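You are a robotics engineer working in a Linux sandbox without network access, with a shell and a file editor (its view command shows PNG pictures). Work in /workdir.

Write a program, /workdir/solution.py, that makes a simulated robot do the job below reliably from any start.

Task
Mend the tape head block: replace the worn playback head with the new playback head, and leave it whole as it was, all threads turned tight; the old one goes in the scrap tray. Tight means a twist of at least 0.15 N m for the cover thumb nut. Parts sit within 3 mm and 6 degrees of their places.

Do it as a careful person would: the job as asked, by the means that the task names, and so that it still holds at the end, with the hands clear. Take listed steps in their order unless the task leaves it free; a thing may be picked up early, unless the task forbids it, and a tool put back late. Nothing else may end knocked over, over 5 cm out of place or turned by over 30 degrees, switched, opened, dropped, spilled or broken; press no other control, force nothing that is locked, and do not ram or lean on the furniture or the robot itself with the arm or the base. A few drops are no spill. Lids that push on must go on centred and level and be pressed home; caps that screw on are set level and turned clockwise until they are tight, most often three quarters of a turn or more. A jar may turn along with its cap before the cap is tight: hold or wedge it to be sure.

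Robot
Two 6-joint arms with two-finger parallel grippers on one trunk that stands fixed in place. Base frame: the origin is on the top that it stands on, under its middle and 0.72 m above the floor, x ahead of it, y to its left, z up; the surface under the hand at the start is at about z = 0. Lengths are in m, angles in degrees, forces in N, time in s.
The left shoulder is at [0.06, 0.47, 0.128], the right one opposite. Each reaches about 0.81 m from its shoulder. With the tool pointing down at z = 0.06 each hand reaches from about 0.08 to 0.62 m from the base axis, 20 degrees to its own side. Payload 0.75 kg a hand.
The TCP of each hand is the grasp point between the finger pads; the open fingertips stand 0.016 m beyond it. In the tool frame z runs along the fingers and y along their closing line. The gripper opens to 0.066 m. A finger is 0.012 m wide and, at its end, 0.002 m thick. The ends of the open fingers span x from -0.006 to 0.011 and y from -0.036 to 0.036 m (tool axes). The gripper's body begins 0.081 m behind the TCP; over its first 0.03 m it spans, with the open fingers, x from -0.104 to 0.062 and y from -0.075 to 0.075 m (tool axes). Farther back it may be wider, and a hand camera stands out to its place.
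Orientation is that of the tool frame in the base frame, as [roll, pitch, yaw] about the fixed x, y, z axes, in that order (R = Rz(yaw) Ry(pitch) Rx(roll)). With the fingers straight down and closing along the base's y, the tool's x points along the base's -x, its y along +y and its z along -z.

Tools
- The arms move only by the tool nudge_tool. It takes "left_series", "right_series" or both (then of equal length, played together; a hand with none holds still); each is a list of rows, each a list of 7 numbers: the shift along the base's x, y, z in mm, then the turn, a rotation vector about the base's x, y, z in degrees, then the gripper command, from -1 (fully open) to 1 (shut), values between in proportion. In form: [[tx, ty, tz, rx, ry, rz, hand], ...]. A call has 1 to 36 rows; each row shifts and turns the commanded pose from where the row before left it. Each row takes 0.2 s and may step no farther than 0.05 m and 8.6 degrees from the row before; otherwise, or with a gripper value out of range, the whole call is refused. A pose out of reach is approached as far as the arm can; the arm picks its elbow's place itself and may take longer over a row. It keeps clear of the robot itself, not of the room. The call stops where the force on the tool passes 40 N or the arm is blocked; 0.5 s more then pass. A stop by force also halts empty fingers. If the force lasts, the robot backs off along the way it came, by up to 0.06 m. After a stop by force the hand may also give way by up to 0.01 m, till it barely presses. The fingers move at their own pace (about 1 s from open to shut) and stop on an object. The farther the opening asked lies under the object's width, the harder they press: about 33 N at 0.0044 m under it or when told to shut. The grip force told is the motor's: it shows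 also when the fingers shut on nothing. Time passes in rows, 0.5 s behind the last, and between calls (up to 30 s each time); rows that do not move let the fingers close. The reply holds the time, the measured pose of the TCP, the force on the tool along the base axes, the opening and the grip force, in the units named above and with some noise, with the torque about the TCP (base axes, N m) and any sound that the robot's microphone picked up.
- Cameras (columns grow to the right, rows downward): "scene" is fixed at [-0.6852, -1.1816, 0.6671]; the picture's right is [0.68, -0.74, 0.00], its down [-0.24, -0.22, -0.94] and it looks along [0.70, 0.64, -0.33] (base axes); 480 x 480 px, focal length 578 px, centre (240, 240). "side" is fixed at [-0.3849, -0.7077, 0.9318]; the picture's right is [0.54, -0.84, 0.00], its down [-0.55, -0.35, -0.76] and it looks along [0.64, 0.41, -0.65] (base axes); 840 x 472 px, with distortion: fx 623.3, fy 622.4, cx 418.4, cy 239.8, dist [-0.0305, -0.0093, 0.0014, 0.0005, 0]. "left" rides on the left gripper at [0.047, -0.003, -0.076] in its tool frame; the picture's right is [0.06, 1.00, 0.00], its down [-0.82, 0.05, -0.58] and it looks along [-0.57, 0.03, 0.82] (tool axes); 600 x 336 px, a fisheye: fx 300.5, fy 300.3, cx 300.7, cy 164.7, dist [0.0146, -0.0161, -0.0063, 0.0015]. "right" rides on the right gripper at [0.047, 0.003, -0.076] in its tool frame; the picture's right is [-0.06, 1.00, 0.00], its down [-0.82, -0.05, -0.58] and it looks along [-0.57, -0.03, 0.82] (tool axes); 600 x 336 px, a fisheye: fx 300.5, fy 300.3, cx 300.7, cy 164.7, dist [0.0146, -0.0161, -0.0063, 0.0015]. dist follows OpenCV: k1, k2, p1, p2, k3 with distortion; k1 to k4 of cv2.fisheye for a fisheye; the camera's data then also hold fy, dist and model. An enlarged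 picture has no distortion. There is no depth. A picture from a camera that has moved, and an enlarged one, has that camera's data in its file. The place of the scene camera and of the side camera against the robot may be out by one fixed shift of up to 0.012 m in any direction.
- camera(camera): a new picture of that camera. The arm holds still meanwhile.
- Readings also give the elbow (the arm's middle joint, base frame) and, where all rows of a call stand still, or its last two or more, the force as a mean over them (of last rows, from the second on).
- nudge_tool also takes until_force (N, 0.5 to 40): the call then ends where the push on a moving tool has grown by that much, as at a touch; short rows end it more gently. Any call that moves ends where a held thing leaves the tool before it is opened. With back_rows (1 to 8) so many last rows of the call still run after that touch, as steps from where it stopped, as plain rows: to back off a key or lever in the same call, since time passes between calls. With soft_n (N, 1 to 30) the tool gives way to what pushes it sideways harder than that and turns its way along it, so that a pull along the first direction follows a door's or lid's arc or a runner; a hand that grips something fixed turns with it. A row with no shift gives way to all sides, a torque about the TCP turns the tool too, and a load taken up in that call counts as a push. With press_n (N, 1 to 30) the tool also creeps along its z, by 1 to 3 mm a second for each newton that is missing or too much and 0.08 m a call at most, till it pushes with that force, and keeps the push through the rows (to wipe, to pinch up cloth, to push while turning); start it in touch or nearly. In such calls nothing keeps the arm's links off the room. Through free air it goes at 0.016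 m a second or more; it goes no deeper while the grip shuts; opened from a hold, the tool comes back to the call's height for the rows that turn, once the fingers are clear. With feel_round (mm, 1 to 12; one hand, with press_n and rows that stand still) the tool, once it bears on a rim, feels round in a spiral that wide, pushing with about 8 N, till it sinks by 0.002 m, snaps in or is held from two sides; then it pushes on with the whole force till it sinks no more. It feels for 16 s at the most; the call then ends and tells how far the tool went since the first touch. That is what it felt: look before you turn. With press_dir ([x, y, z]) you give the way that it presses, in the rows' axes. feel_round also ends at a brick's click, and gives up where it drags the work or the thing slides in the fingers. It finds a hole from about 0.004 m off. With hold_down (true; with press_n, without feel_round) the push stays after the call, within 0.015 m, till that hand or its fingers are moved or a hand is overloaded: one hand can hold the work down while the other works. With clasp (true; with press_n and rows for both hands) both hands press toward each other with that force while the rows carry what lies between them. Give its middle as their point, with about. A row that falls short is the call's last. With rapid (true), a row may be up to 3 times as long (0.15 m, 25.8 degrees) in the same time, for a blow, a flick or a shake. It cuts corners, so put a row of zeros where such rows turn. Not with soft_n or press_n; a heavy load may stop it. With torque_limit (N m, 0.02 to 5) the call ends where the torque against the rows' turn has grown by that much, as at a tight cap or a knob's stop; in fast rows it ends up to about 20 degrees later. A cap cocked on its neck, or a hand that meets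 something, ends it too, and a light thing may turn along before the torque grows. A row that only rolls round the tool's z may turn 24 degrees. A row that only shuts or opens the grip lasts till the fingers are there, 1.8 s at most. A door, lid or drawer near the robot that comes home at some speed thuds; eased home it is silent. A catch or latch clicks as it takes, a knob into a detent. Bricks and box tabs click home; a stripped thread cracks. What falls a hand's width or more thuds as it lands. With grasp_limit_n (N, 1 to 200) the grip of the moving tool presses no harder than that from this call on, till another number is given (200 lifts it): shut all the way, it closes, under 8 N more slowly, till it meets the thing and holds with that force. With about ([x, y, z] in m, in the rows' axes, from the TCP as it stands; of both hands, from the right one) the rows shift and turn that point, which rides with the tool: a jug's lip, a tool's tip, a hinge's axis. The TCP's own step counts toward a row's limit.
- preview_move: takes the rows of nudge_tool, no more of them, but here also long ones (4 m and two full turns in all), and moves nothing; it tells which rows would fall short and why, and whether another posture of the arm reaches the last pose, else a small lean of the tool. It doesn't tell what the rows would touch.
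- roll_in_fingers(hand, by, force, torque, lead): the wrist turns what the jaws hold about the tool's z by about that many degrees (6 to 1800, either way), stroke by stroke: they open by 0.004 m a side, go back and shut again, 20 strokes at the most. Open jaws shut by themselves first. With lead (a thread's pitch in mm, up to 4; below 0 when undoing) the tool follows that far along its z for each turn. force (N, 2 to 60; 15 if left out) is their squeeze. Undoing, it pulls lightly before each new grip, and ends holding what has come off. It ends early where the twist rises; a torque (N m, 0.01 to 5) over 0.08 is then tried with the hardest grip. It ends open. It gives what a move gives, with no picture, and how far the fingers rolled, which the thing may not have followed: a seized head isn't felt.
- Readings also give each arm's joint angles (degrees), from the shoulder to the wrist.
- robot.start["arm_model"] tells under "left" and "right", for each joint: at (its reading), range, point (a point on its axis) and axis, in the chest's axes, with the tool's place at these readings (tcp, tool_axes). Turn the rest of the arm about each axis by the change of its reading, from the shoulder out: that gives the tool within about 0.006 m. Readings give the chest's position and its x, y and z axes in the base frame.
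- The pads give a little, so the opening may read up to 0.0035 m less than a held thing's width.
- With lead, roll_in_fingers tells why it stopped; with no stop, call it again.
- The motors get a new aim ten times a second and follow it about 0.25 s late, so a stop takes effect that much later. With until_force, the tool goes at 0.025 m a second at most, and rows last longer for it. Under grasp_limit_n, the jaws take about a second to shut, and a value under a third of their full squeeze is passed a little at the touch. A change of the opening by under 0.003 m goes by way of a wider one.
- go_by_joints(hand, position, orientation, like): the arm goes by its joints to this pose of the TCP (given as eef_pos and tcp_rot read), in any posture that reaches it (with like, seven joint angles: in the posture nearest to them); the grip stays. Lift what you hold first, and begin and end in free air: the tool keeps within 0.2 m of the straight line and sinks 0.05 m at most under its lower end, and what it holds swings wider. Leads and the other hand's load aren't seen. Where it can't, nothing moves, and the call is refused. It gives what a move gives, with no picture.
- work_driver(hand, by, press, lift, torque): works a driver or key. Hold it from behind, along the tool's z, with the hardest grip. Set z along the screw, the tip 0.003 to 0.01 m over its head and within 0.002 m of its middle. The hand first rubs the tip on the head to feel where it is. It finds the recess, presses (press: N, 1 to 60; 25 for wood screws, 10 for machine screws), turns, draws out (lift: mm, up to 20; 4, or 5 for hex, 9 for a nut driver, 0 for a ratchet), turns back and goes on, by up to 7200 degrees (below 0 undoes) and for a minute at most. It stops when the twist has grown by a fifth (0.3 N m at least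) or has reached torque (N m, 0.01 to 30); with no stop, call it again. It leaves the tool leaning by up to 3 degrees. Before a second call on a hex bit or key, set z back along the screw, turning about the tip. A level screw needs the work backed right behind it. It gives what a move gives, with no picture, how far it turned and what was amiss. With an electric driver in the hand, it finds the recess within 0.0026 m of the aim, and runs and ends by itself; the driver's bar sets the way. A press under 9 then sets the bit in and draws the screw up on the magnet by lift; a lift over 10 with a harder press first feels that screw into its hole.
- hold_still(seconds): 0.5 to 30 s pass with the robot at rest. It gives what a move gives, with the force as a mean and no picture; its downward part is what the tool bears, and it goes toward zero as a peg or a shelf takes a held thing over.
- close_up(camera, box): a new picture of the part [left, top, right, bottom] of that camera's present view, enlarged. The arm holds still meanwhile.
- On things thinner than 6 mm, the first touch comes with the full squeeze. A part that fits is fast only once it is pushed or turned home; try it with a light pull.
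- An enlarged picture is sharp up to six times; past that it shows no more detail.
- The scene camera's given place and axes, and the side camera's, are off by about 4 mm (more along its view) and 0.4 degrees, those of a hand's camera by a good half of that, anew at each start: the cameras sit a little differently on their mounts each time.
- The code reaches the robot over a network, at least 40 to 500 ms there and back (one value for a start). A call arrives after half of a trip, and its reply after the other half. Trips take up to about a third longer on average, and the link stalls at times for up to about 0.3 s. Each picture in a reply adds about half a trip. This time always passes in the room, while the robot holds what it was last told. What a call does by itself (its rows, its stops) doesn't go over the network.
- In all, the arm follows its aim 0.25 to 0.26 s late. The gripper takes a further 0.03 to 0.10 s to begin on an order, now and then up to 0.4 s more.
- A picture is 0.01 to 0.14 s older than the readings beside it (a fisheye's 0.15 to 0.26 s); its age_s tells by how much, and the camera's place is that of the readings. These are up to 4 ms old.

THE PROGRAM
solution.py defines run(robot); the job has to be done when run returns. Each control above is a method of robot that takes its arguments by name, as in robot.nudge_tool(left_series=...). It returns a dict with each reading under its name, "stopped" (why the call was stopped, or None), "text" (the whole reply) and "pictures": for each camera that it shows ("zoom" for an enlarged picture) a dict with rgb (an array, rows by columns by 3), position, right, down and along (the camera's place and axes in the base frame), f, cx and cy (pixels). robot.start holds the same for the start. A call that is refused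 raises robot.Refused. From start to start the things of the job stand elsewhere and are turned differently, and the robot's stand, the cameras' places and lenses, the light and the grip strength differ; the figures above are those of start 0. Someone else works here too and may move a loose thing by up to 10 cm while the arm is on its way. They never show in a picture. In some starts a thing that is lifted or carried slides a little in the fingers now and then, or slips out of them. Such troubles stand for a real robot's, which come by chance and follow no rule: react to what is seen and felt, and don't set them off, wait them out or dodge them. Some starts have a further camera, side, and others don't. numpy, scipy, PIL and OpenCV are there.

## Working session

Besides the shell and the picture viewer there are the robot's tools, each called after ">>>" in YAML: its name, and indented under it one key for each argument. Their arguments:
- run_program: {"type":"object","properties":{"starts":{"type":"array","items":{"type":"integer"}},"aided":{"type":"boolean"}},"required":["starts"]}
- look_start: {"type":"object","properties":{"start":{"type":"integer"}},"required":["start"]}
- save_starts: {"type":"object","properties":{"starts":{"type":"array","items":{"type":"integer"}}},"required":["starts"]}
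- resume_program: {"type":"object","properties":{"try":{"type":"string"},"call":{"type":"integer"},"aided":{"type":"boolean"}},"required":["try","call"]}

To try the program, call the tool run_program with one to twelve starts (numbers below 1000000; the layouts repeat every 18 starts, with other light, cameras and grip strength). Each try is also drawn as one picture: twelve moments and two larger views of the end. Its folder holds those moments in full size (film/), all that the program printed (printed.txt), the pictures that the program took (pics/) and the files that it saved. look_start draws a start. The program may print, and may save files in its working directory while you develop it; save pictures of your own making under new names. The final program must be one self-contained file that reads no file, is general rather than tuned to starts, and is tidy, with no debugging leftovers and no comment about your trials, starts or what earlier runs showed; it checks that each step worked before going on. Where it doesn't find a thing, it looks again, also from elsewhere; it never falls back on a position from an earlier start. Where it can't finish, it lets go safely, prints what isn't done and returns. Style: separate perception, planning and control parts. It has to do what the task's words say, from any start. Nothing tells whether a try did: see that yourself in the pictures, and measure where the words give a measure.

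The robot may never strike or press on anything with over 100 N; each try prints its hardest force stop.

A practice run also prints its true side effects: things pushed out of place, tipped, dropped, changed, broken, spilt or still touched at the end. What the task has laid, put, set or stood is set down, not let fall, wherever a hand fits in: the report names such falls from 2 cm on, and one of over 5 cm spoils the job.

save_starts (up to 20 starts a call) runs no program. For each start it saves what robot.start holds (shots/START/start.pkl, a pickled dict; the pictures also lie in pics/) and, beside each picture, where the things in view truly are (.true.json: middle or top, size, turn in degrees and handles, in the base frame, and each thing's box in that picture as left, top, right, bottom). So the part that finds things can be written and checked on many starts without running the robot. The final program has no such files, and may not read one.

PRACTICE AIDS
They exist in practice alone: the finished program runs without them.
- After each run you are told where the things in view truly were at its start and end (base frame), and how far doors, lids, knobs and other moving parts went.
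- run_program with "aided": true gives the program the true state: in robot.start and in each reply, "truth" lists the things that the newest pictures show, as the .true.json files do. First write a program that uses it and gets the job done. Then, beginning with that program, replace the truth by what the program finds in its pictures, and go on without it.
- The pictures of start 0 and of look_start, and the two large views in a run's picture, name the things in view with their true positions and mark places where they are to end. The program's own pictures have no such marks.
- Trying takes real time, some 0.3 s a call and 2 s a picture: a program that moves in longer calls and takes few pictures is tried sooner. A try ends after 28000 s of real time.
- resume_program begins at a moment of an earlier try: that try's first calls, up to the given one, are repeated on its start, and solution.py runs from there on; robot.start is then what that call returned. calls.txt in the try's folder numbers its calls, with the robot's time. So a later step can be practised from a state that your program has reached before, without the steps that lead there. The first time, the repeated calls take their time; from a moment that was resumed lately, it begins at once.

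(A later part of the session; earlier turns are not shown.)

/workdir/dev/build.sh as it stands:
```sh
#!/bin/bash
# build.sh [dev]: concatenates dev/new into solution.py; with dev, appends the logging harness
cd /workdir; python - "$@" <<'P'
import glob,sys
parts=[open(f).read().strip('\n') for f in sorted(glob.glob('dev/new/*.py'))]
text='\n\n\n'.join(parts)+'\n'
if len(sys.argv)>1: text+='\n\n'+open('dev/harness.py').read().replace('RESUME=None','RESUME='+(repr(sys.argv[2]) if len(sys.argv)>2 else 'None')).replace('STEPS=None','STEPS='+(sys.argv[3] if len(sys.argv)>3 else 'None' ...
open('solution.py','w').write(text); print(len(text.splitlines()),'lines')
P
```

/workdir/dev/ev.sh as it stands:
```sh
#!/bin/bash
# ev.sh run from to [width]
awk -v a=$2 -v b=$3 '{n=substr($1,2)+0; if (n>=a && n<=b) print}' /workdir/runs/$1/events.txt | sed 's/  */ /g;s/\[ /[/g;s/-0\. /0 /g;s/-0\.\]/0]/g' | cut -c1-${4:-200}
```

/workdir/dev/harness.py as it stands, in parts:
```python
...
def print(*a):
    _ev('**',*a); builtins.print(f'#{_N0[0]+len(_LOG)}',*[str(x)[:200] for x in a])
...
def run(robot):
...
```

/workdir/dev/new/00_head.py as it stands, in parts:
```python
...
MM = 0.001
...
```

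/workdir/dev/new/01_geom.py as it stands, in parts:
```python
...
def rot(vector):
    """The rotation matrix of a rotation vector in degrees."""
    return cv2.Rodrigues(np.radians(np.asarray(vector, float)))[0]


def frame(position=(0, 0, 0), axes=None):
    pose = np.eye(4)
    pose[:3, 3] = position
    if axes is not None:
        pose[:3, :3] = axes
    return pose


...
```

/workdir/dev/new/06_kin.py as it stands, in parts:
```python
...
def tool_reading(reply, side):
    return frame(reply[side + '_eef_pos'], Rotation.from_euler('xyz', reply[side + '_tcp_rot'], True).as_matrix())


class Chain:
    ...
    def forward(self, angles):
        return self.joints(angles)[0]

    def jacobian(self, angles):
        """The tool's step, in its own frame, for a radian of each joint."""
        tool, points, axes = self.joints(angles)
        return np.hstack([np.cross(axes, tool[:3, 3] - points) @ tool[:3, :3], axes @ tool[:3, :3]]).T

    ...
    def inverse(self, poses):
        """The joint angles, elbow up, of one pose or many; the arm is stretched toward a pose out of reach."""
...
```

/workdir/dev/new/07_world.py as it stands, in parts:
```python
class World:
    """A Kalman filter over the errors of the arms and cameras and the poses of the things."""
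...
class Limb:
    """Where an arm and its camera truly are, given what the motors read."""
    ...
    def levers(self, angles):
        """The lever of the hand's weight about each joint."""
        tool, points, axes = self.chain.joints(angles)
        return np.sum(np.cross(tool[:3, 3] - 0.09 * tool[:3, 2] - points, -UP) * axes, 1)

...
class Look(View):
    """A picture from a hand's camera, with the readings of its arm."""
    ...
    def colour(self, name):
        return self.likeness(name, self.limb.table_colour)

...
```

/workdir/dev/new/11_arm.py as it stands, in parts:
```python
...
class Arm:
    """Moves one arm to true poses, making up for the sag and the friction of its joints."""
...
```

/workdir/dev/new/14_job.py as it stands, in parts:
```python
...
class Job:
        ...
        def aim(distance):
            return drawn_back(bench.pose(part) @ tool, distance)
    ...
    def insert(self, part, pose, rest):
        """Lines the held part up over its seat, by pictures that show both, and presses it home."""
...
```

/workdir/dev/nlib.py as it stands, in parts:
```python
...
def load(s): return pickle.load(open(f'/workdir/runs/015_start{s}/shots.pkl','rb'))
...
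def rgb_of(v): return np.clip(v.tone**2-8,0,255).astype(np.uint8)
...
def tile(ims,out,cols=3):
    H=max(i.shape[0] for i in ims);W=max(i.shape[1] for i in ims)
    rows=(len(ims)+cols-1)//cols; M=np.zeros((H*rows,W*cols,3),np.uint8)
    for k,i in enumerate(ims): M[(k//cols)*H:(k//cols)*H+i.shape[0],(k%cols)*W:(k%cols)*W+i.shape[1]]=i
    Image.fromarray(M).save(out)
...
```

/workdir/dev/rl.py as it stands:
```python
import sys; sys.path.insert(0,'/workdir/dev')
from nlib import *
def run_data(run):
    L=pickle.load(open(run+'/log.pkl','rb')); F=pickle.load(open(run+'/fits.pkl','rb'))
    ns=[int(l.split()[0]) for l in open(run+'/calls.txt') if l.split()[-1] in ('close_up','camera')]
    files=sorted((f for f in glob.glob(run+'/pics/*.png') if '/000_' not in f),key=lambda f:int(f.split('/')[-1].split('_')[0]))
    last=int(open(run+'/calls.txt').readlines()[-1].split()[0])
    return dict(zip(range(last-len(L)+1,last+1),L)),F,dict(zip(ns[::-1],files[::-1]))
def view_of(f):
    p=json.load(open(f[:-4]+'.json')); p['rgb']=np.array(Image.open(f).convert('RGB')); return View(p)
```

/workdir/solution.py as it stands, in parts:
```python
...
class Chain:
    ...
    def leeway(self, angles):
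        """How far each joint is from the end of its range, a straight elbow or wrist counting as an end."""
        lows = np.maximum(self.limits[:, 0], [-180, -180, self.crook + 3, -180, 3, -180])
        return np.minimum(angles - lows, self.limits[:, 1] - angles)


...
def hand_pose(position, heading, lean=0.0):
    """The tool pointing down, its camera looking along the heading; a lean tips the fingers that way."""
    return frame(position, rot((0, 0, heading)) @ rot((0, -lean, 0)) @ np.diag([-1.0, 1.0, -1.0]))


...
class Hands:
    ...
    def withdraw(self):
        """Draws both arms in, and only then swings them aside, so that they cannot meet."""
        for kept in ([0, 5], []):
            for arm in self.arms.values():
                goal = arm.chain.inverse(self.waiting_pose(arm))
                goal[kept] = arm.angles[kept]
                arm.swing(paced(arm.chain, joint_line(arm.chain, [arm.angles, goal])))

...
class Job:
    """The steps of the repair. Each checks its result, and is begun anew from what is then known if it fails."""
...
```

```bash
cd /workdir && python dev/vf.py runs/020_start0 /tmp/a.png 1.6 194@170,150,430,420 196@170,150,430,420 207@170,150,430,420 229@170,150,430,420 231@170,150,430,420  && python - <<'P'
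import sys; sys.path.insert(0,'/workdir/dev')
from rl import *
def show(run,a,b,side):
    L,F,file=run_data(run)
    for i in range(a,b+1):
        n,k,r=L[i]
        if 'time' not in r: continue
        rows=np.array(k.get(side+'_series',[[0]*7]))
        print(i,n[:5],len(rows),rows[:,:6].sum(0).round(1),{x:y for x,y in k.items() if 'series' not in x and x not in('like','hand')},'|',np.array(r[side+'_eef_pos'])*1000,r[side+'_contact_force'],r[side+'_finger_gap'],np.delete(r[side+'_joint angles'],2),(r['stopped'] or '')[:60])
show('runs/020_start0',195,217,'right')
print()
show('runs/020_start3',315,320,'right')
show('runs/020_start3',329,335,'right')
show('runs/020_start3',348,353,'right')
L,F,file=run_data('runs/020_start3'); print(L[331][2]['text'])
P
```

```text
194 [(0, 391, np.float64(0.69))]
196 [(0, 391, np.float64(0.6)), (1, 391, np.float64(0.79))]
207 [(0, 391, np.float64(0.77)), (1, 936, np.float64(0.5)), (2, 936, np.float64(0.51))]
229 [(0, 391, np.float64(0.68))]
231 [(0, 391, np.float64(0.76)), (1, 2794, np.float64(0.69))]
195 nudge 18 [ 23.1 216.6   7.9   3.6   1.7  95.9] {} | [163.9  55.2  73.7] [-1.9, -8.7, -3.1] 0.0208 [78.3 42.4 54.6  1.3 85.5 -9.7] 
197 nudge 6 [  0.5   3.4 -26.6 -13.7   0.4   0.5] {} | [164.9  59.9  52.7] [-1.8, -10.3, -0.9] 0.0208 [ 79.1  63.9  18.6  -0.9 112.8  -9.4] 
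198 nudge 3 [-0.2 -0.4 -0.1 -0.  -0.1  0.1] {} | [165.8  58.9  44.8] [0.8, 10.0, 0.2] 0.0208 [ 79.1  63.7  20.7  -1.2 111.5  -9.5] 
199 nudge 1 [ 0.5  0.5  5.8  0.6 -0.2 -0.1] {} | [165.6  59.3  48.5] [0.9, 3.6, -0.9] 0.0208 [ 79.1  63.7  19.9  -1.1 112.1  -9.5] 
200 nudge 6 [  0.3   0.7 -11.2   0.2  -0.1  -0.1] {'until_force': 5} | [165.8  59.7  45.4] [-1.4, -9.2, -1.8] 0.0208 [ 79.1  63.7  20.5  -1.2 111.4  -9.5] stopped in row 3 (right hand): the force on the tool changed
201 nudge 1 [-0.7 -0.6 23.7  0.   0.1  0.1] {} | [166.   59.8  75.3] [-1.2, -5.6, 0.2] 0.0208 [ 79.1  63.7  14.4  -1.1 116.   -9.5] 
202 nudge 6 [  0.    0.8 -11.9   0.2  -0.   -0.1] {'until_force': 7} | [165.2  60.   56.7] [0.9, 5.2, 0.4] 0.0208 [ 79.1  63.9  17.9  -1.  113.4  -9.5] stopped in row 5 (right hand): the force on the tool changed
203 nudge 1 [-0.7 -1.  23.7  0.3  0.   0.1] {} | [164.8  56.9  73.7] [0.1, -2.8, -2.2] 0.0208 [ 79.1  63.7  14.9  -1.  116.6  -9.5] 
204 nudge 5 [-2.9 -8.7 18.   0.1 -0.1  0.1] {'until_force': 25} | [163.8  51.4  86.9] [3.2, 14.3, 0.4] 0.0208 [ 79.1  59.3  21.2  -1.  114.7  -9.4] 
205 go_by 1 [0 0 0 0 0 0] {'position': [0.16396051644577148, 0.053123986825710554, 0.10337025020809593], 'orientation': [178.68183312466022, -13.251754470314312, -91.77268635470297]} | [163.   51.5  86. ] [-0.4, -2.3, -0.3] 0.0208 [ 79.1  59.2  21.6  -0.8 114.5  -9.4] 
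206 nudge 17 [124.5  22.3 -10.6   8.3  -7.  109.2] {} | [287.2  72.7  70.6] [-2.8, -5.5, -3.1] 0.0208 [  70.4   50.1   41.5   -9.3   82.9 -126.8] 
208 nudge 5 [ -4.    2.  -29.1  -0.1  -0.1   0. ] {} | [283.5  75.3  43.6] [3.2, 9.8, 0.9] 0.0208 [  70.9   50.7   45.5   -9.7   78.1 -125.4] 
209 nudge 1 [ -0.3  -0.6 -12.5  -0.9   0.5  -0. ] {} | [283.4  75.2  43.8] [0.2, -1.8, 1.3] 0.0208 [  70.9   50.7   45.4   -9.7   78.2 -125.4] 
210 nudge 6 [  0.   -0.4 -16.8  -0.3   0.1  -0.1] {'until_force': 5} | [283.   74.7  39.8] [-2.2, -8.0, -0.4] 0.0208 [  71.    51.    45.7   -9.7   77.9 -125.4] stopped in row 4 (right hand): the force on the tool changed
211 nudge 1 [-0.5 -0.3  7.6  0.   0.1  0.2] {} | [282.1  71.4  41.3] [-3.9, -9.6, -2.1] 0.0208 [  70.9   51.    45.3   -9.7   79.4 -125.7] 
212 nudge 5 [ -0.   -0.5 -13.   -0.3   0.1  -0.1] {'until_force': 7} | [282.3  74.6  42. ] [-0.2, 1.7, 1.8] 0.0208 [  70.9   51.    45.2   -9.6   78.6 -125.7] 
213 nudge 1 [0. 0. 0. 0. 0. 0.] {} | [282.4  74.4  39.2] [1.9, 5.2, 2.1] 0.0347 [  70.9   51.    45.8   -9.6   78.  -125.7] 
214 nudge 7 [-8.1 -1.3 57.6  1.  -0.1  0.4] {} | [274.4  71.8  89.1] [-1.3, -4.2, -0.9] 0.0347 [  71.6   48.4   41.1   -9.4   85.4 -126.2] 
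215 nudge 1 [0. 0. 0. 0. 0. 0.] {} | [274.5  72.2  89.2] [1.3, 3.0, 0.4] 0.0406 [  71.6   48.4   41.1   -9.4   85.3 -126.2] 
216 nudge 1 [-1.1  1.  27.5  1.1 -0.4  0.1] {} | [274.9  72.4 110.2] [0.1, -1.9, -2.3] 0.0406 [  71.6   48.5   36.9   -9.3   88.9 -126.7] 
217 nudge 7 [-8.5 -4.2 36.4  0.2 -0.   0.2] {'until_force': 25} | [266.1  70.7 145.9] [-1.9, -6.9, -4.4] 0.0406 [  72.3   48.7   29.7   -9.3   95.9 -127.2] 

316 nudge 13 [ 32.8 246.2  51.2   4.8   1.9 -38.9] {} | [ 287.4 -208.2  128.6] [4.9, 5.2, 0.6] 0.0 [ 49.3  -0.6 110.2  -0.6  68.2  55.3] stopped in row 10 (right hand): the held thing left the tool
317 nudge 1 [0. 0. 0. 0. 0. 0.] {} | [ 287.3 -210.5  128.1] [4.5, 6.5, 0.2] 0.006 [ 49.1  -0.9 110.6  -0.6  68.1  55. ] 
318 nudge 1 [ 0.7  0.6 13.2  1.6 -1.4  0.3] {} | [ 287.5 -211.8  139. ] [0.4, 1.9, -3.6] 0.006 [ 49.   -2.7 110.6  -0.6  68.3  54.3] 
319 nudge 7 [-0.6 -0.6 36.9  0.2 -0.2 -0.3] {'until_force': 25} | [ 287.6 -211.8  174.3] [-0.5, 0.7, -4.6] 0.006 [ 49.   -4.4 105.6  -0.6  74.9  54.7] 
320 go_by 1 [0 0 0 0 0 0] {'position': [0.2879270052724952, -0.21107360413322585, 0.18150783013996097], 'orientation': [176.20151987957058, 3.5206724461278895, 174.276347557223]} | [ 287.6 -212.   174.5] [0.0, -0.8, -0.5] 0.006 [ 49.   -4.4 105.6  -0.7  74.9  54.7] 
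329 nudge 15 [-72.1 -38.7 -19.8 -21.1 -26.2  84.2] {} | [ 166.5 -294.3   59.2] [-0.6, 0.3, 2.0] 0.0664 [104.9 -15.9 159.1 -58.6  60.2 143.8] 
331 nudge 6 [ 27.8   5.  -24.2  -0.    0.2  -0.6] {} | [ 169.3 -293.8   56.3] [-1.9, -0.4, 3.9] 0.044 [103.7 -15.  159.2 -59.7  59.  144.1] 
332 nudge 1 [0. 0. 0. 0. 0. 0.] {} | [ 169.  -293.7   55.6] [-1.8, 1.7, 2.8] 0.0503 [103.7 -15.  159.3 -59.7  58.8 144.2] 
333 nudge 1 [-27.6  -1.   24.    1.3   0.6   0.7] {} | [ 145.2 -299.    73.8] [0.6, 0.6, -5.6] 0.0503 [112.5 -19.4 157.3 -51.8  67.  141.5] 
334 nudge 7 [-27.1  -3.   23.5   0.3   0.3   0. ] {'until_force': 25} | [ 117.  -301.3   98. ] [0.6, 0.2, -4.9] 0.0503 [122.3 -22.5 153.4 -45.3  76.6 140.9] 
335 nudge 5 [ 25.7   1.8 -22.6  -1.4  -1.   -0.6] {} | [ 141.3 -298.5   78.4] [0.1, -2.3, 0.4] 0.066 [114.  -19.4 156.4 -50.6  68.9 141.2] 
348 nudge 18 [ 102.2 -160.8  273.6    3.6   41.7  -17.7] {} | [ 242.8 -456.6  351.3] [0.3, -0.1, 2.5] 0.066 [  4.8 -30.   93.7  -0.5 112.6   9. ] 
349 nudge 1 [0. 0. 0. 0. 0. 0.] {} | [ 242.9 -456.5  351.2] [0.7, 1.2, 3.4] 0.066 [  4.8 -30.   93.7  -0.5 112.6   9. ] 
350 nudge 1 [-23.9  -5.5  18.4   0.1   0.2   0.6] {} | [ 224.  -460.9  364.5] [0.0, 1.2, -3.9] 0.066 [  3.4 -31.2  91.5  -0.2 117.4   7.2] 
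351 nudge 7 [ 0.2  0.4 34.4 -0.1  0.2 -0.2] {'until_force': 25} | [ 218.3 -461.6  403.9] [-3.2, -1.5, -6.6] 0.066 [  3.3 -28.5  80.8  -0.2 124.3   7. ] 
352 nudge 7 [ 23.7   5.2 -52.8  -0.   -0.4  -0.4] {} | [ 220.4 -461.5  411.4] [-1.9, -1.1, -7.1] 0.066 [  3.3 -27.3  78.3  -0.2 125.6   7. ] 
353 nudge 1 [0. 0. 0. 0. 0. 0.] {} | [ 220.9 -461.4  411.7] [-3.7, -1.1, -6.5] 0.066 [  3.3 -27.2  78.1  -0.2 125.6   7. ] 
time: 718.8
left_eef_pos: [0.2603, 0.453, 0.3339]
left_tcp_rot: [-179.9, 1.9, 178.7]
left_contact_force: [-0.1, 0.0, 0.2]
left_wrist_torque: [0.0, 0.01, 0.02]
left_finger_gap: 0.0658
left_grasp_force: 0.1
left_joint angles: [4.9, -27.2, 0.0, 95.4, 0.0, 110.0, 3.5]
left_elbow: [-0.0239, 0.477, 0.4203]
right_eef_pos: [0.1693, -0.2938, 0.0563]
right_tcp_rot: [172.2, 47.5, 179.3]
right_contact_force: [-1.9, -0.4, 3.9]
right_wrist_torque: [-0.08, -0.07, -0.11]
right_finger_gap: 0.044
right_grasp_force: 0.1
right_joint angles: [103.7, -15.0, 0.0, 159.2, -59.7, 59.0, 144.1]
right_elbow: [0.0662, -0.4908, 0.4305]
right hand out of reach, approached as far as the arm can: row 1 (row 1: the arm would meet the robot's body; short by 0.006 m and 0.0 degrees)
right joints allow a turn about the tool's z of: [0.0, -120.0]
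chest position: [0.0, -0.0, 0.1281]
chest axes: [[1.0, 0.0, 0.0], [0.0, 1.0, 0.0], [0.0, 0.0, 1.0]]
```

View /tmp/a.png

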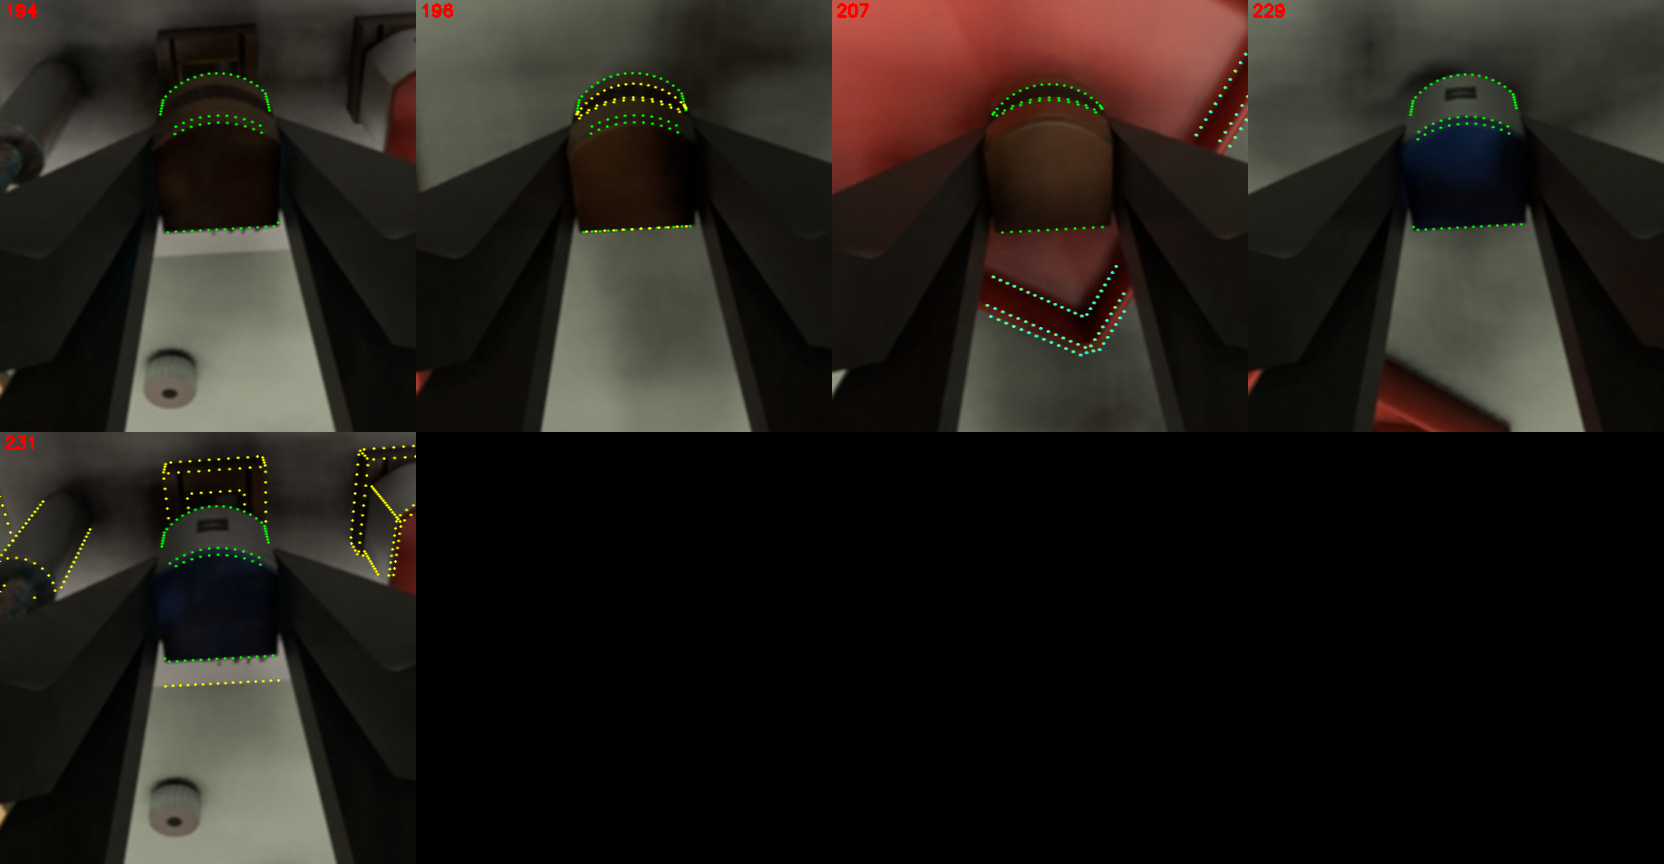

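```bash
cd /workdir && cat > dev/k1.py <<'P'
import sys; sys.path.insert(0,'/workdir/dev')
from rl import *
def collect(run):
    L,F,file=run_data(run); s=int(run.split('start')[1])
    start=pickle.load(open(f'/workdir/shots/{s%18}/start.pkl','rb')); w=World(); out=[]
    for side in ('left','right'):
        limb=Limb(side,start,w); aim=None; 
        for i,(n,k,r) in L.items():
            if 'time' not in r: continue
            before=aim
            if n=='go_by_joints' and k['hand']==side: aim=frame(k['position'],Rotation.from_euler('xyz',k['orientation'],True).as_matrix())
            elif side+'_series' in k:
                if aim is not None:
                    for row in k[side+'_series']: aim=frame(aim[:3,3]+np.array(row[:3])*MM,rot(row[3:6])@aim[:3,:3])
                planned=aim
                if r['stopped'] or 'out of reach' in r['text'] or 'press_n' in k: aim=None
            else: continue
            T=tool_reading(r,side); q=limb.chain.inverse(T); R=T[:3,:3]
            W=np.concatenate([R.T@r[side+'_contact_force'],R.T@r[side+'_wrist_torque']])
            tau=limb.chain.jacobian(q).T@W
            out.append(dict(run=run,i=i,side=side,q=q,tau=tau,lev=limb.levers(q),cmd=None if aim is None else limb.chain.inverse(aim),before=before,planned=planned if n!='go_by_joints' else None,T=T,k=k,r=r,limb=limb))
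    return out
if __name__=='__main__':
  for s in (0,3,13,17):
    D=collect(f'runs/020_start{s}')
    for side in ('left','right'):
        d=[x for x in D if x['side']==side and x['cmd'] is not None]
        if len(d)<25: continue
        e=np.array([x['cmd']-x['q'] for x in d]); tau=np.array([x['tau'] for x in d]); lev=np.array([x['lev'] for x in d])
        o=[]
        for j in range(6):
            A=np.column_stack([-tau[:,j],lev[:,j],np.ones(len(d))]); c=np.linalg.lstsq(A,e[:,j],rcond=None)[0]
            o.append(f"{c[0]:.2f},{c[1]:.1f},{c[2]:.2f} r{np.std(e[:,j]-A@c):.2f}/{np.std(e[:,j]):.2f}")
        print(s,side[0],len(d),' | '.join(o))
  print([x['r']['stopped'] for x in D if 'until_force' in x['k'] and x['r']['stopped']][:2])
P
python dev/k1.py
```

```text
0 l 58 0.12,0.0,-0.03 r0.12/0.13 | -0.07,-2.6,0.13 r0.17/0.30 | 0.06,1.9,-1.09 r0.31/0.32 | -0.09,-3.6,-0.02 r0.14/0.14 | 0.10,0.9,0.20 r0.25/0.27 | 4.29,0.0,0.11 r0.23/0.39
0 r 234 0.06,0.0,0.01 r0.12/0.12 | 0.12,-3.1,0.19 r0.25/0.38 | 0.07,-1.3,0.05 r0.20/0.21 | 0.10,-4.3,0.01 r0.09/0.10 | 0.05,4.9,0.01 r0.16/0.17 | 4.46,0.0,0.03 r0.25/0.29
3 l 30 0.00,0.0,0.01 r0.07/0.07 | 0.02,-2.6,0.16 r0.24/0.36 | 0.04,-2.3,0.17 r0.27/0.28 | -0.06,-6.3,-0.02 r0.10/0.13 | 0.05,3.4,0.09 r0.19/0.19 | 0.67,0.0,0.08 r0.12/0.13
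3 r 177 0.05,0.0,0.01 r0.08/0.09 | 0.10,-2.0,-0.16 r0.24/0.32 | 0.11,-2.8,0.34 r0.22/0.27 | 0.10,-2.9,0.00 r0.12/0.12 | 0.04,-1.2,0.08 r0.19/0.19 | 2.56,0.0,-0.01 r0.22/0.23
13 r 266 0.01,0.0,0.02 r0.11/0.11 | 0.08,-2.5,0.02 r0.23/0.35 | 0.05,-3.5,0.67 r0.16/0.18 | 0.16,-5.3,0.07 r0.11/0.11 | 0.06,3.3,-0.08 r0.15/0.16 | 3.52,0.0,0.03 r0.25/0.29
17 l 115 0.03,0.0,-0.02 r0.12/0.12 | 0.18,-2.0,-0.25 r0.40/0.49 | -0.04,-3.5,0.53 r0.45/0.46 | -0.06,-6.0,0.03 r0.11/0.12 | 0.12,-2.7,0.05 r0.31/0.33 | -1.43,0.0,0.03 r0.19/0.20
17 r 198 0.00,0.0,0.04 r0.10/0.10 | 0.01,-2.8,0.04 r0.27/0.37 | -0.02,-4.3,0.95 r0.29/0.30 | 0.19,-2.4,0.02 r0.15/0.15 | 0.12,11.6,-0.05 r0.22/0.25 | 4.68,0.0,0.08 r0.32/0.40
["stopped in row 5 (left hand): the force on the tool changed by as much as was asked; the commanded pose now lies on the row's line, as far along as the tool got", "stopped in row 7 (left hand): the force on the tool changed by as much as was asked; the commanded pose now lies on the row's line, as far along as the tool got"]
```

```bash
cd /workdir && cat > dev/k2.py <<'P'
import sys; sys.path.insert(0,'/workdir/dev')
from k1 import *
DROOP=Arm.DROOP; FR=Arm.FRICTION
for s in (0,3,13,17):
  D=collect(f'runs/020_start{s}')
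  for side in ('left','right'):
    d=[x for x in D if x['side']==side]
    for a,x in enumerate(d):
        if 'until_force' in x['k'] and x['r']['stopped'] and x['before'] is not None:
            rel=np.zeros(3); end=None
            for y in d[a+1:]:
                if y['r']['stopped'] or 'like' in y['k']: break
                rel+=np.array(y['k'][side+'_series'])[:,:3].sum(0); end=y
            if end is None or rel[2]<15: continue
            ch=x['limb'].chain; est=ch.forward(end['q']+DROOP*end['lev'])[2,3]*1000-rel[2]
            c0=x['before'][2,3]*1000; m0=d[a-1]['T'][2,3]*1000; m1=x['T'][2,3]*1000
            rows=np.array(x['k'][side+'_series']); n=int(x['r']['stopped'].split()[3])
            print(s,side[0],x['i'],f"m0-c0 {m0-c0:.1f} m1-c0 {m1-c0:.1f} m1-m0 {m1-m0:.1f} | aim-c0 {est-c0:.1f} | row {n}/{len(rows)} from {rows[:n-1,2].sum():.1f} to {rows[:n,2].sum():.1f}")
P
python dev/k2.py
```

```text
0 r 96 m0-c0 -1.5 m1-c0 -8.5 m1-m0 -7.0 | aim-c0 -1.4 | row 5/6 from -13.2 to -16.1
0 r 147 m0-c0 -1.8 m1-c0 -10.2 m1-m0 -8.4 | aim-c0 -2.5 | row 5/6 from -13.4 to -16.3
0 r 165 m0-c0 -4.9 m1-c0 -13.1 m1-m0 -8.2 | aim-c0 -3.6 | row 6/6 from -15.6 to -15.6
0 r 183 m0-c0 -0.5 m1-c0 -10.7 m1-m0 -10.2 | aim-c0 -4.8 | row 6/6 from -16.2 to -16.2
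0 r 200 m0-c0 -20.2 m1-c0 -23.3 m1-m0 -3.1 | aim-c0 -1.1 | row 3/6 from -3.4 to -6.0
0 r 210 m0-c0 -7.4 m1-c0 -11.4 m1-m0 -4.0 | aim-c0 -3.5 | row 4/6 from -11.2 to -14.0
0 r 235 m0-c0 -0.8 m1-c0 -4.0 m1-m0 -3.2 | aim-c0 3.3 | row 4/7 from -9.3 to -11.9
0 r 293 m0-c0 -2.1 m1-c0 -18.6 m1-m0 -16.5 | aim-c0 -13.0 | row 8/10 from -21.6 to -24.4
0 r 324 m0-c0 -3.5 m1-c0 -10.6 m1-m0 -7.1 | aim-c0 -10.8 | row 4/7 from -10.8 to -13.5
0 r 402 m0-c0 -1.6 m1-c0 -11.9 m1-m0 -10.3 | aim-c0 -8.4 | row 6/7 from -14.3 to -16.9
3 l 232 m0-c0 -1.3 m1-c0 -9.4 m1-m0 -8.1 | aim-c0 -1.7 | row 5/6 from -13.8 to -16.8
3 r 103 m0-c0 -5.3 m1-c0 -7.3 m1-m0 -2.0 | aim-c0 4.4 | row 2/6 from 0.1 to -8.1
3 r 158 m0-c0 0.6 m1-c0 -6.1 m1-m0 -6.7 | aim-c0 -2.5 | row 4/6 from -9.7 to -12.5
3 r 175 m0-c0 -1.6 m1-c0 -7.1 m1-m0 -5.5 | aim-c0 -1.2 | row 4/6 from -10.6 to -13.6
3 r 194 m0-c0 0.5 m1-c0 -7.8 m1-m0 -8.3 | aim-c0 -5.4 | row 6/7 from -13.9 to -16.5
3 r 211 m0-c0 -5.8 m1-c0 -13.5 m1-m0 -7.7 | aim-c0 -5.6 | row 6/7 from -15.9 to -18.6
3 r 257 m0-c0 -0.5 m1-c0 -7.4 m1-m0 -6.9 | aim-c0 -4.5 | row 5/6 from -12.9 to -15.8
13 r 98 m0-c0 -1.4 m1-c0 -10.0 m1-m0 -8.6 | aim-c0 -3.4 | row 6/7 from -15.2 to -17.9
13 r 142 m0-c0 -0.8 m1-c0 -8.2 m1-m0 -7.4 | aim-c0 -3.5 | row 5/7 from -11.6 to -14.2
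13 r 161 m0-c0 -7.0 m1-c0 -13.4 m1-m0 -6.4 | aim-c0 -4.0 | row 5/6 from -14.3 to -17.3
13 r 178 m0-c0 -0.2 m1-c0 -7.5 m1-m0 -7.3 | aim-c0 -4.1 | row 5/7 from -11.7 to -14.3
13 r 205 m0-c0 -7.7 m1-c0 -17.5 m1-m0 -9.8 | aim-c0 -6.2 | row 6/7 from -17.0 to -19.9
13 r 288 m0-c0 -1.3 m1-c0 -18.2 m1-m0 -16.9 | aim-c0 -10.5 | row 8/10 from -22.1 to -24.9
13 r 318 m0-c0 -2.6 m1-c0 -10.3 m1-m0 -7.7 | aim-c0 -1.7 | row 6/7 from -16.2 to -19.1
13 r 385 m0-c0 0.4 m1-c0 -7.3 m1-m0 -7.7 | aim-c0 -2.6 | row 5/7 from -12.1 to -14.8
17 l 109 m0-c0 -3.9 m1-c0 -11.0 m1-m0 -7.1 | aim-c0 -4.0 | row 5/6 from -12.3 to -14.9
17 l 191 m0-c0 -6.9 m1-c0 -18.1 m1-m0 -11.2 | aim-c0 -6.6 | row 7/7 from -20.4 to -20.4
17 l 233 m0-c0 -1.5 m1-c0 -5.2 m1-m0 -3.7 | aim-c0 1.1 | row 3/6 from -7.1 to -9.7
17 r 170 m0-c0 -3.0 m1-c0 -7.9 m1-m0 -4.9 | aim-c0 -2.0 | row 4/6 from -9.9 to -12.6
17 r 212 m0-c0 -1.9 m1-c0 -7.6 m1-m0 -5.7 | aim-c0 -2.4 | row 4/6 from -10.3 to -13.2
17 r 298 m0-c0 -5.2 m1-c0 -7.2 m1-m0 -2.0 | aim-c0 -8.5 | row 1/16 from 0.0 to 13.6
17 r 444 m0-c0 -9.3 m1-c0 -15.7 m1-m0 -6.4 | aim-c0 7.5 | row 5/6 from -14.2 to -17.1
```

```bash
cd /workdir && dev/ev.sh 020_start17 88 108 170; dev/ev.sh 020_start17 283 322 170; echo; dev/ev.sh 020_start13 186 203 170; grep -h tighten\ \\[ runs/020_*/events.txt | cut -c1-250
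```

```text
#88 t258 settle 1 [0.5 0. 1.9] [-0.2 0.4 -0.1]
#89 t260 settle 0 [0.2 -0.2 -0.5] [0 -0.1 0. ]
#90 t261 closed first nut 0.0207 33.3
#92 t263 see held l True 0.71/53[1.2 -0.6 -1.6][-0.3 -0.5 0. ] [2.6 0 20.4] yaw150 up-1.00
#92 t263 plan first nut left final [300. 172. 0.] yaw-30 up1.00 grip z [0 0. -1.] q [-51. 17. 109. 0. 54. 9.] cpu0.7
#93 t266 swing l 6 top 109 miss [1.6 -0.2 -0.5]
#94 t266 see held l True 0.79/54[0.8 -0.4 -1.9][-0.1 -0.2 0 ] [2.5 0 20.5] yaw150 up-1.00
#94 t266 ** Could not take off the first nut yet: something lies where the first nut was to go.
#96 t269 touch 25 False short [0.5 -0.8 -0.7] F [0.4, -0.7, -5.2]
#96 t269 plan first nut left final [228. 244. 0.] yaw-30 up1.00 grip z [0 0. -1.] q [-54. 2. 132. 0. 47. 6.] cpu0.7
#97 t272 swing l 4 top 76 miss [1.6 -0.9 -0.4]
#98 t272 see held l True 0.71/54[0.7 -0.3 -1.8][0. 0.1 0 ] [2.5 0 20.6] yaw150 up-1.00
#98 t272 ** Could not take off the first nut yet: something lies where the first nut was to go.
#100 t275 touch 25 False short [1.5 0.6 0 ] F [0.8, -1.2, -5.3]
#100 t275 plan first nut left final [228. 352. 0.] yaw0 up1.00 grip z [0 0. -1.] q [-35. -11. 147. 0 45. -5.] cpu0.7
#101 t278 swing l 5 top 77 miss [2. -1.1 0.8]
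#102 t278 see held l True 0.76/54[0.6 -0.3 -1.7][0. 0. 0] [2.5 0 20.7] yaw150 up-1.00
#102 t278 ** Could not take off the first nut yet: something lies where the first nut was to go.
#104 t281 touch 25 False short [1.1 -0.6 0.6] F [0.8, -0.2, -4.6]
#104 t281 plan first nut left final [480. 424. 0.] yaw30 up1.00 grip z [0 0. -1.] q [-6. 23. 99. 0 58. -6.] cpu0.7
#105 t284 swing l 9 top 87 miss [2.1 -0.1 -0.1]
#106 t284 see held l True 0.78/54[0.7 -0.3 -1.8][0 0 0] [2.4 0 20.8] yaw150 up-1.00
#107 t286 settle 0 [1.4 -0.1 -2. ] [0.2 -0.2 -0.2]
#283 t639 settle 2 [-0.6 0.8 0.5] [0 -0.2 0.2]
#284 t640 closed hum shield 0.03 33.1
#286 t642 see held r True 0.62/117[0.2 0.4 -1.4][0 -0.1 0.2] [2.3 -0.1 44.6] yaw-90 up-1.00
#286 t642 plan hum shield right final [344.6 -21.9 17. ] yaw-27 up1.00 grip z [0 0 -1.] q [58. 40. 61. 0. 79. -6.] cpu0.0
#287 t645 swing r 8 top 117 miss [0 0 4.9]
#288 t645 see held r True 0.82/117[0. 0.2 -1. ][0.1 0 -0.1] [2.4 -0.1 44.8] yaw-90 up-1.00
#288 t645 see head block r True 0.78/489[0.2 0.2 0.3][0 0 0] [301.9 -0.3 0 ] yaw-27 up1.00
#290 t648 see held r True 0.79/117[0. 0.3 -0.9][0. 0 0] [2.4 -0.1 44.8] yaw-90 up-1.00
#290 t648 see head block r True 0.78/461[0.2 0.3 0.2][0 0. 0.] [302.2 -0.2 0 ] yaw-27 up1.00
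#296 t656 settle 6 [-0.3 0.1 0.2] [0 -0.1 0. ]
#298 t659 touch 6 True short [0.7 0.5 40.3] F [3.8, 5.8, 1.9]
#300 t663 touch 8 False short [-0.7 0.2 11.7] F [0.5, 0.3, 3.0]
#300 t663 lowered 4.7
#300 t663 ** Could not fit the hum shield yet: the hum shield sticks 0.005 m above its seat.
#302 t667 touch 25 False short [-0.6 1.7 10.6] F [0.0, -0.6, -5.4]
#302 t667 plan hum shield right final [345.1 -21.6 17. ] yaw-27 up1.00 grip z [0 0 -1.] q [58. 41. 60. 0. 80. -6.] cpu0.0
#304 t669 swing r 1 top 111 miss [0.3 0.6 -1.1]
#305 t669 see held r True 0.80/116[0. 0.3 -0.8][0. 0 0] [2.4 -0.1 44.9] yaw-90 up-1.00
#305 t669 see head block r True 0.79/475[-0.2 -0.3 0.3][-0.1 0.1 0. ] [301.9 -0.2 0 ] yaw-27 up1.00
#307 t671 see held r True 0.81/117[0. 0.2 -0.7][-0.1 0 0 ] [2.4 -0.1 44.9] yaw-90 up-1.00
#307 t671 see head block r True 0.78/464[0.1 -0.2 0.5][-0.1 0. 0 ] [302. -0.2 0 ] yaw-27 up1.00
#311 t677 settle 4 [-0.3 0. -1. ] [0.1 -0.1 -0.2]
#313 t679 touch 6 True short [-1.4 -0.9 39.1] F [6.1, 8.8, 7.0]
#315 t681 touch 8 True short [-1.3 -1.9 39.6] F [0.0, -1.3, 0.0]
#315 t681 lowered 32.6
#316 t681 ! [] stopped in row 3 (right hand): it sank and bears again, or is held from two sides; the commanded pose is now the measured one
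#316 t688 feel time: 688.1
#318 t690 touch 6 True short [-0.1 0. 11.6] F [2.3, 5.2, -0.6]
#320 t692 touch 8 True short [0.1 -0.3 9.9] F [-0.5, -0.6, -3.3]
#320 t692 lowered 2.9
#322 t695 ** Could not fit the hum shield yet: the right arm fell short by 0.014 m and 1 degrees.

#186 t541 settle 1 [0.5 0.6 0.2] [-0.1 -0.2 -0.1]
#187 t543 settle 0 [-0.1 0. 0.2] [0. -0.2 -0.2]
#188 t545 closed worn head 0.0208 32.7
#189 t545 ! ['heard: pop'] None
#190 t547 see held r True 0.68/53[-0.1 -0.3 -0.3][-0.5 0. 0 ] [2.7 0 35.2] yaw90 up-1.00
#190 t547 plan worn head right final [238.5 60.5 4. ] yaw125 up1.00 grip z [0. 0. -1.] q [71. 49. 48. 0. 83. 36.] cpu0.1
#191 t552 swing r 17 top 101 miss [-0.8 0.4 1.4]
#192 t552 see held r True 0.77/54[-0.1 -0.2 -0.6][0 0. 0] [2.6 -0.1 35.3] yaw90 up-1.00
#192 t552 see scrap tray r True 0.50/246[-0.2 -1.5 0. ][0 0 0] 0.51/246[-0.2 -1.5 0. ][0 0. 0] [238.2 60.7 0 ] yaw95 up1.00
#193 t556 settle 0 [0.7 0.3 -0.1] [0 0.2 0.1]
#195 t558 touch 5 True short [-0.7 -0.4 12.4] F [-2.4, -7.3, -1.0]
#197 t561 touch 7 True short [-0.3 -1.3 21.2] F [-3.1, -13.6, -2.2]
#197 t561 lowered 14.2
#197 t561 ** Could not put the worn head in the scrap tray yet: the worn head met something above the table.
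#199 t564 touch 25 False short [-0.5 1.2 13.6] F [-0.1, -2.8, -4.4]
#199 t564 plan worn head right final [238.2 60.7 4. ] yaw-145 up1.00 grip z [0. 0. -1.] q [72. 49. 49. 0 83. -53.] cpu0.1
#201 t570 swing r 13 top 84 miss [0.4 0.5 -2.6]
#202 t570 see held r True 0.64/54[-0.1 -0.1 -0.1][0.1 0 0 ] [2.6 -0.1 35.2] yaw90 up-1.00
#202 t570 see scrap tray r True 0.48/223[0.1 -0.5 -0.4][0. 0 0.2] 0.48/223[0.2 -0.5 -0.3][0 0 0.2] [238.5 61. 0 ] yaw95 up1.00
#203 t572 settle 0 [0.5 0.5 2.3] [-0.3 0.1 0 ]
#375 t827  tighten [2, 1, 3, 2, 24, 27, 23, 19, 31, 3, 0] ->0.29
#440 t994  tighten [4, 5, 3, -2, 39, 4, -3] ->0.35
#358 t915  tighten [0, 0, 0, 4, 26, 30, 4, -2] ->0.30
#424 t1093  tighten [-1, -2, -1, 6, 14, 19, 29, 3, -1] ->0.31
#421 t910  tighten [0, 2, 4, 1, 22, 26, 37, 0, -1] ->0.35
#482 t1056  tighten [4, -1, 3, 4, 25, 33, 0, -1] ->0.31
```

```bash
cd /workdir && cat > dev/ck.py <<'P'
import sys; sys.path.insert(0,'/workdir/dev')
from rl import *
import nlib
class Un(pickle.Unpickler):
    def persistent_load(s,k): return None if k=='_robot' else getattr(nlib,k)
def ck(run,n=10**6):
    f=max((f for f in glob.glob(run+'/ck_*.pkl') if int(f.split('_')[-1][:-4])<=n),key=lambda f:int(f.split('_')[-1][:-4]))
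    return Un(open(f,'rb')).load()[2]
def look_of(run,n,job,data=None):
    L,F,file=data or run_data(run); side=L[n][1]['camera']; r=next(L[i][2] for i in range(n,0,-1) if 'time' in L[i][2])
    limb=[l for l in job.planner.limbs if l.side==side][0]; f=file[n]
    p=json.load(open(f[:-4]+'.json')); p['rgb']=np.array(Image.open(f).convert('RGB'))
    return Look(p,limb,limb.chain.inverse(tool_reading(r,side)),r[side+'_finger_gap'])
P
python - <<'P'
import sys; sys.path.insert(0,'/workdir/dev')
from ck import *
run='runs/020_start17'; job=ck(run,120); ims=[];ims2=[]
for n in (94,98,102,106):
    k=look_of(run,n,job); ims.append(rgb_of(k)[50:450,100:500]); ims2.append(np.dstack([k.colour('table')*255]*3).astype(np.uint8)[50:450,100:500])
    print(k.limb.table_colour,k.chroma[170,300],k.light[170,300])
tile(ims+ims2,'/tmp/a.png',4)
P
```

```text
[ -0.01  -0.12 176.57] [ 0.04 -0.18] 31.784592
[ -0.01  -0.12 176.57] [ 0.06 -0.21] 32.07721
[ -0.01  -0.12 176.57] [ 0.09 -0.12] 47.946728
[ -0.01  -0.12 176.57] [-0.01 -0.15] 91.53241
```

View /tmp/a.png

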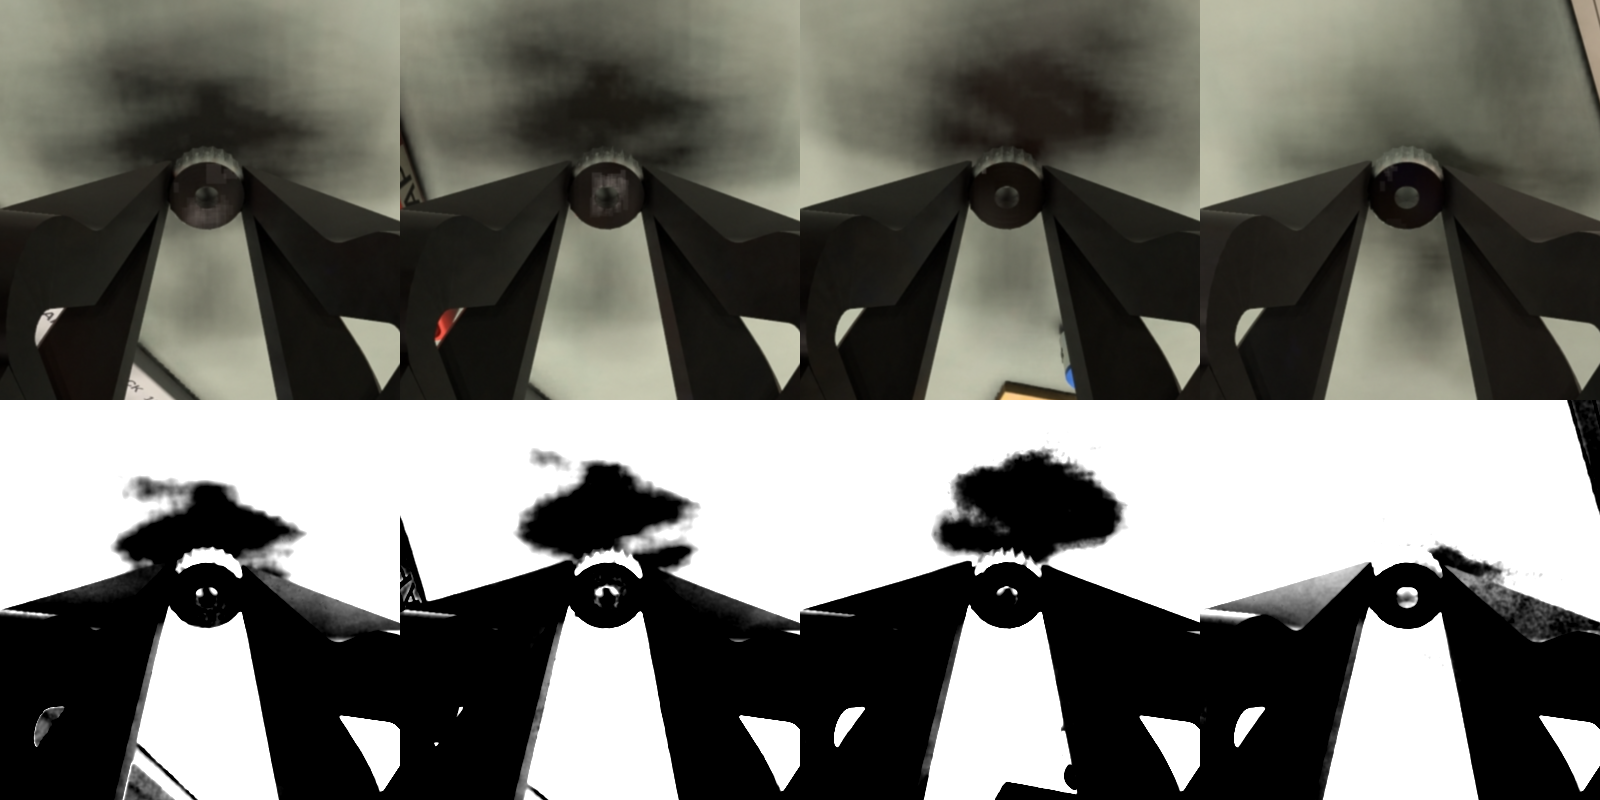

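```bash
cd /workdir && dev/build.sh && cat >> solution.py <<'P'


def run(robot):
    import pickle, time
    job = Job(robot); job.hands.withdraw()
    rng = np.random.default_rng(int(abs(robot.start['left_eef_pos'][0])*1e5))
    out = []
    for k in range(520):
        arm = list(job.hands.arms.values())[k % 2]; ch = arm.chain
        while True:
            centre = ch.shoulder[:2] if k % 4 < 2 else np.zeros(2)
            r = rng.uniform(0.08, 0.33) if k % 4 < 2 else rng.uniform(0.05, 0.27); a = rng.uniform(-2, 2)
            T = hand_pose([*(centre + r * np.array([np.cos(a), np.sin(a)])), rng.uniform(0.02, 0.2)], rng.uniform(0, 360), rng.choice([0, rng.uniform(-50, 50)]))
            q = ch.inverse(T)
            if ch.leeway(q).min() > 5 and abs(q[5]) < 150: break
        shift = (T - arm.aim)[:3, 3] * 1000; turn = np.degrees(Rotation.from_matrix(T[:3, :3] @ arm.aim[:3, :3].T).as_rotvec())
        q0 = arm.angles; rows = []; prev = arm.aim
        for s in np.linspace(0, 1, 4)[1:]:
            P = ch.forward(q0 + (q - q0) * s)
            rows.append([*map(float, (P - prev)[:3, 3] * 1000), *map(float, np.degrees(Rotation.from_matrix(P[:3, :3] @ prev[:3, :3].T).as_rotvec())), -1.0]); prev = P
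        try: text = robot.preview_move(**{arm.side + '_series': rows})['text']
        except robot.Refused as e: text = 'REFUSED ' + str(e)
        out.append((arm.side, T, q, text))
    pickle.dump(out, open('preview.pkl', 'wb'))
P
```

```text
2036 lines
```

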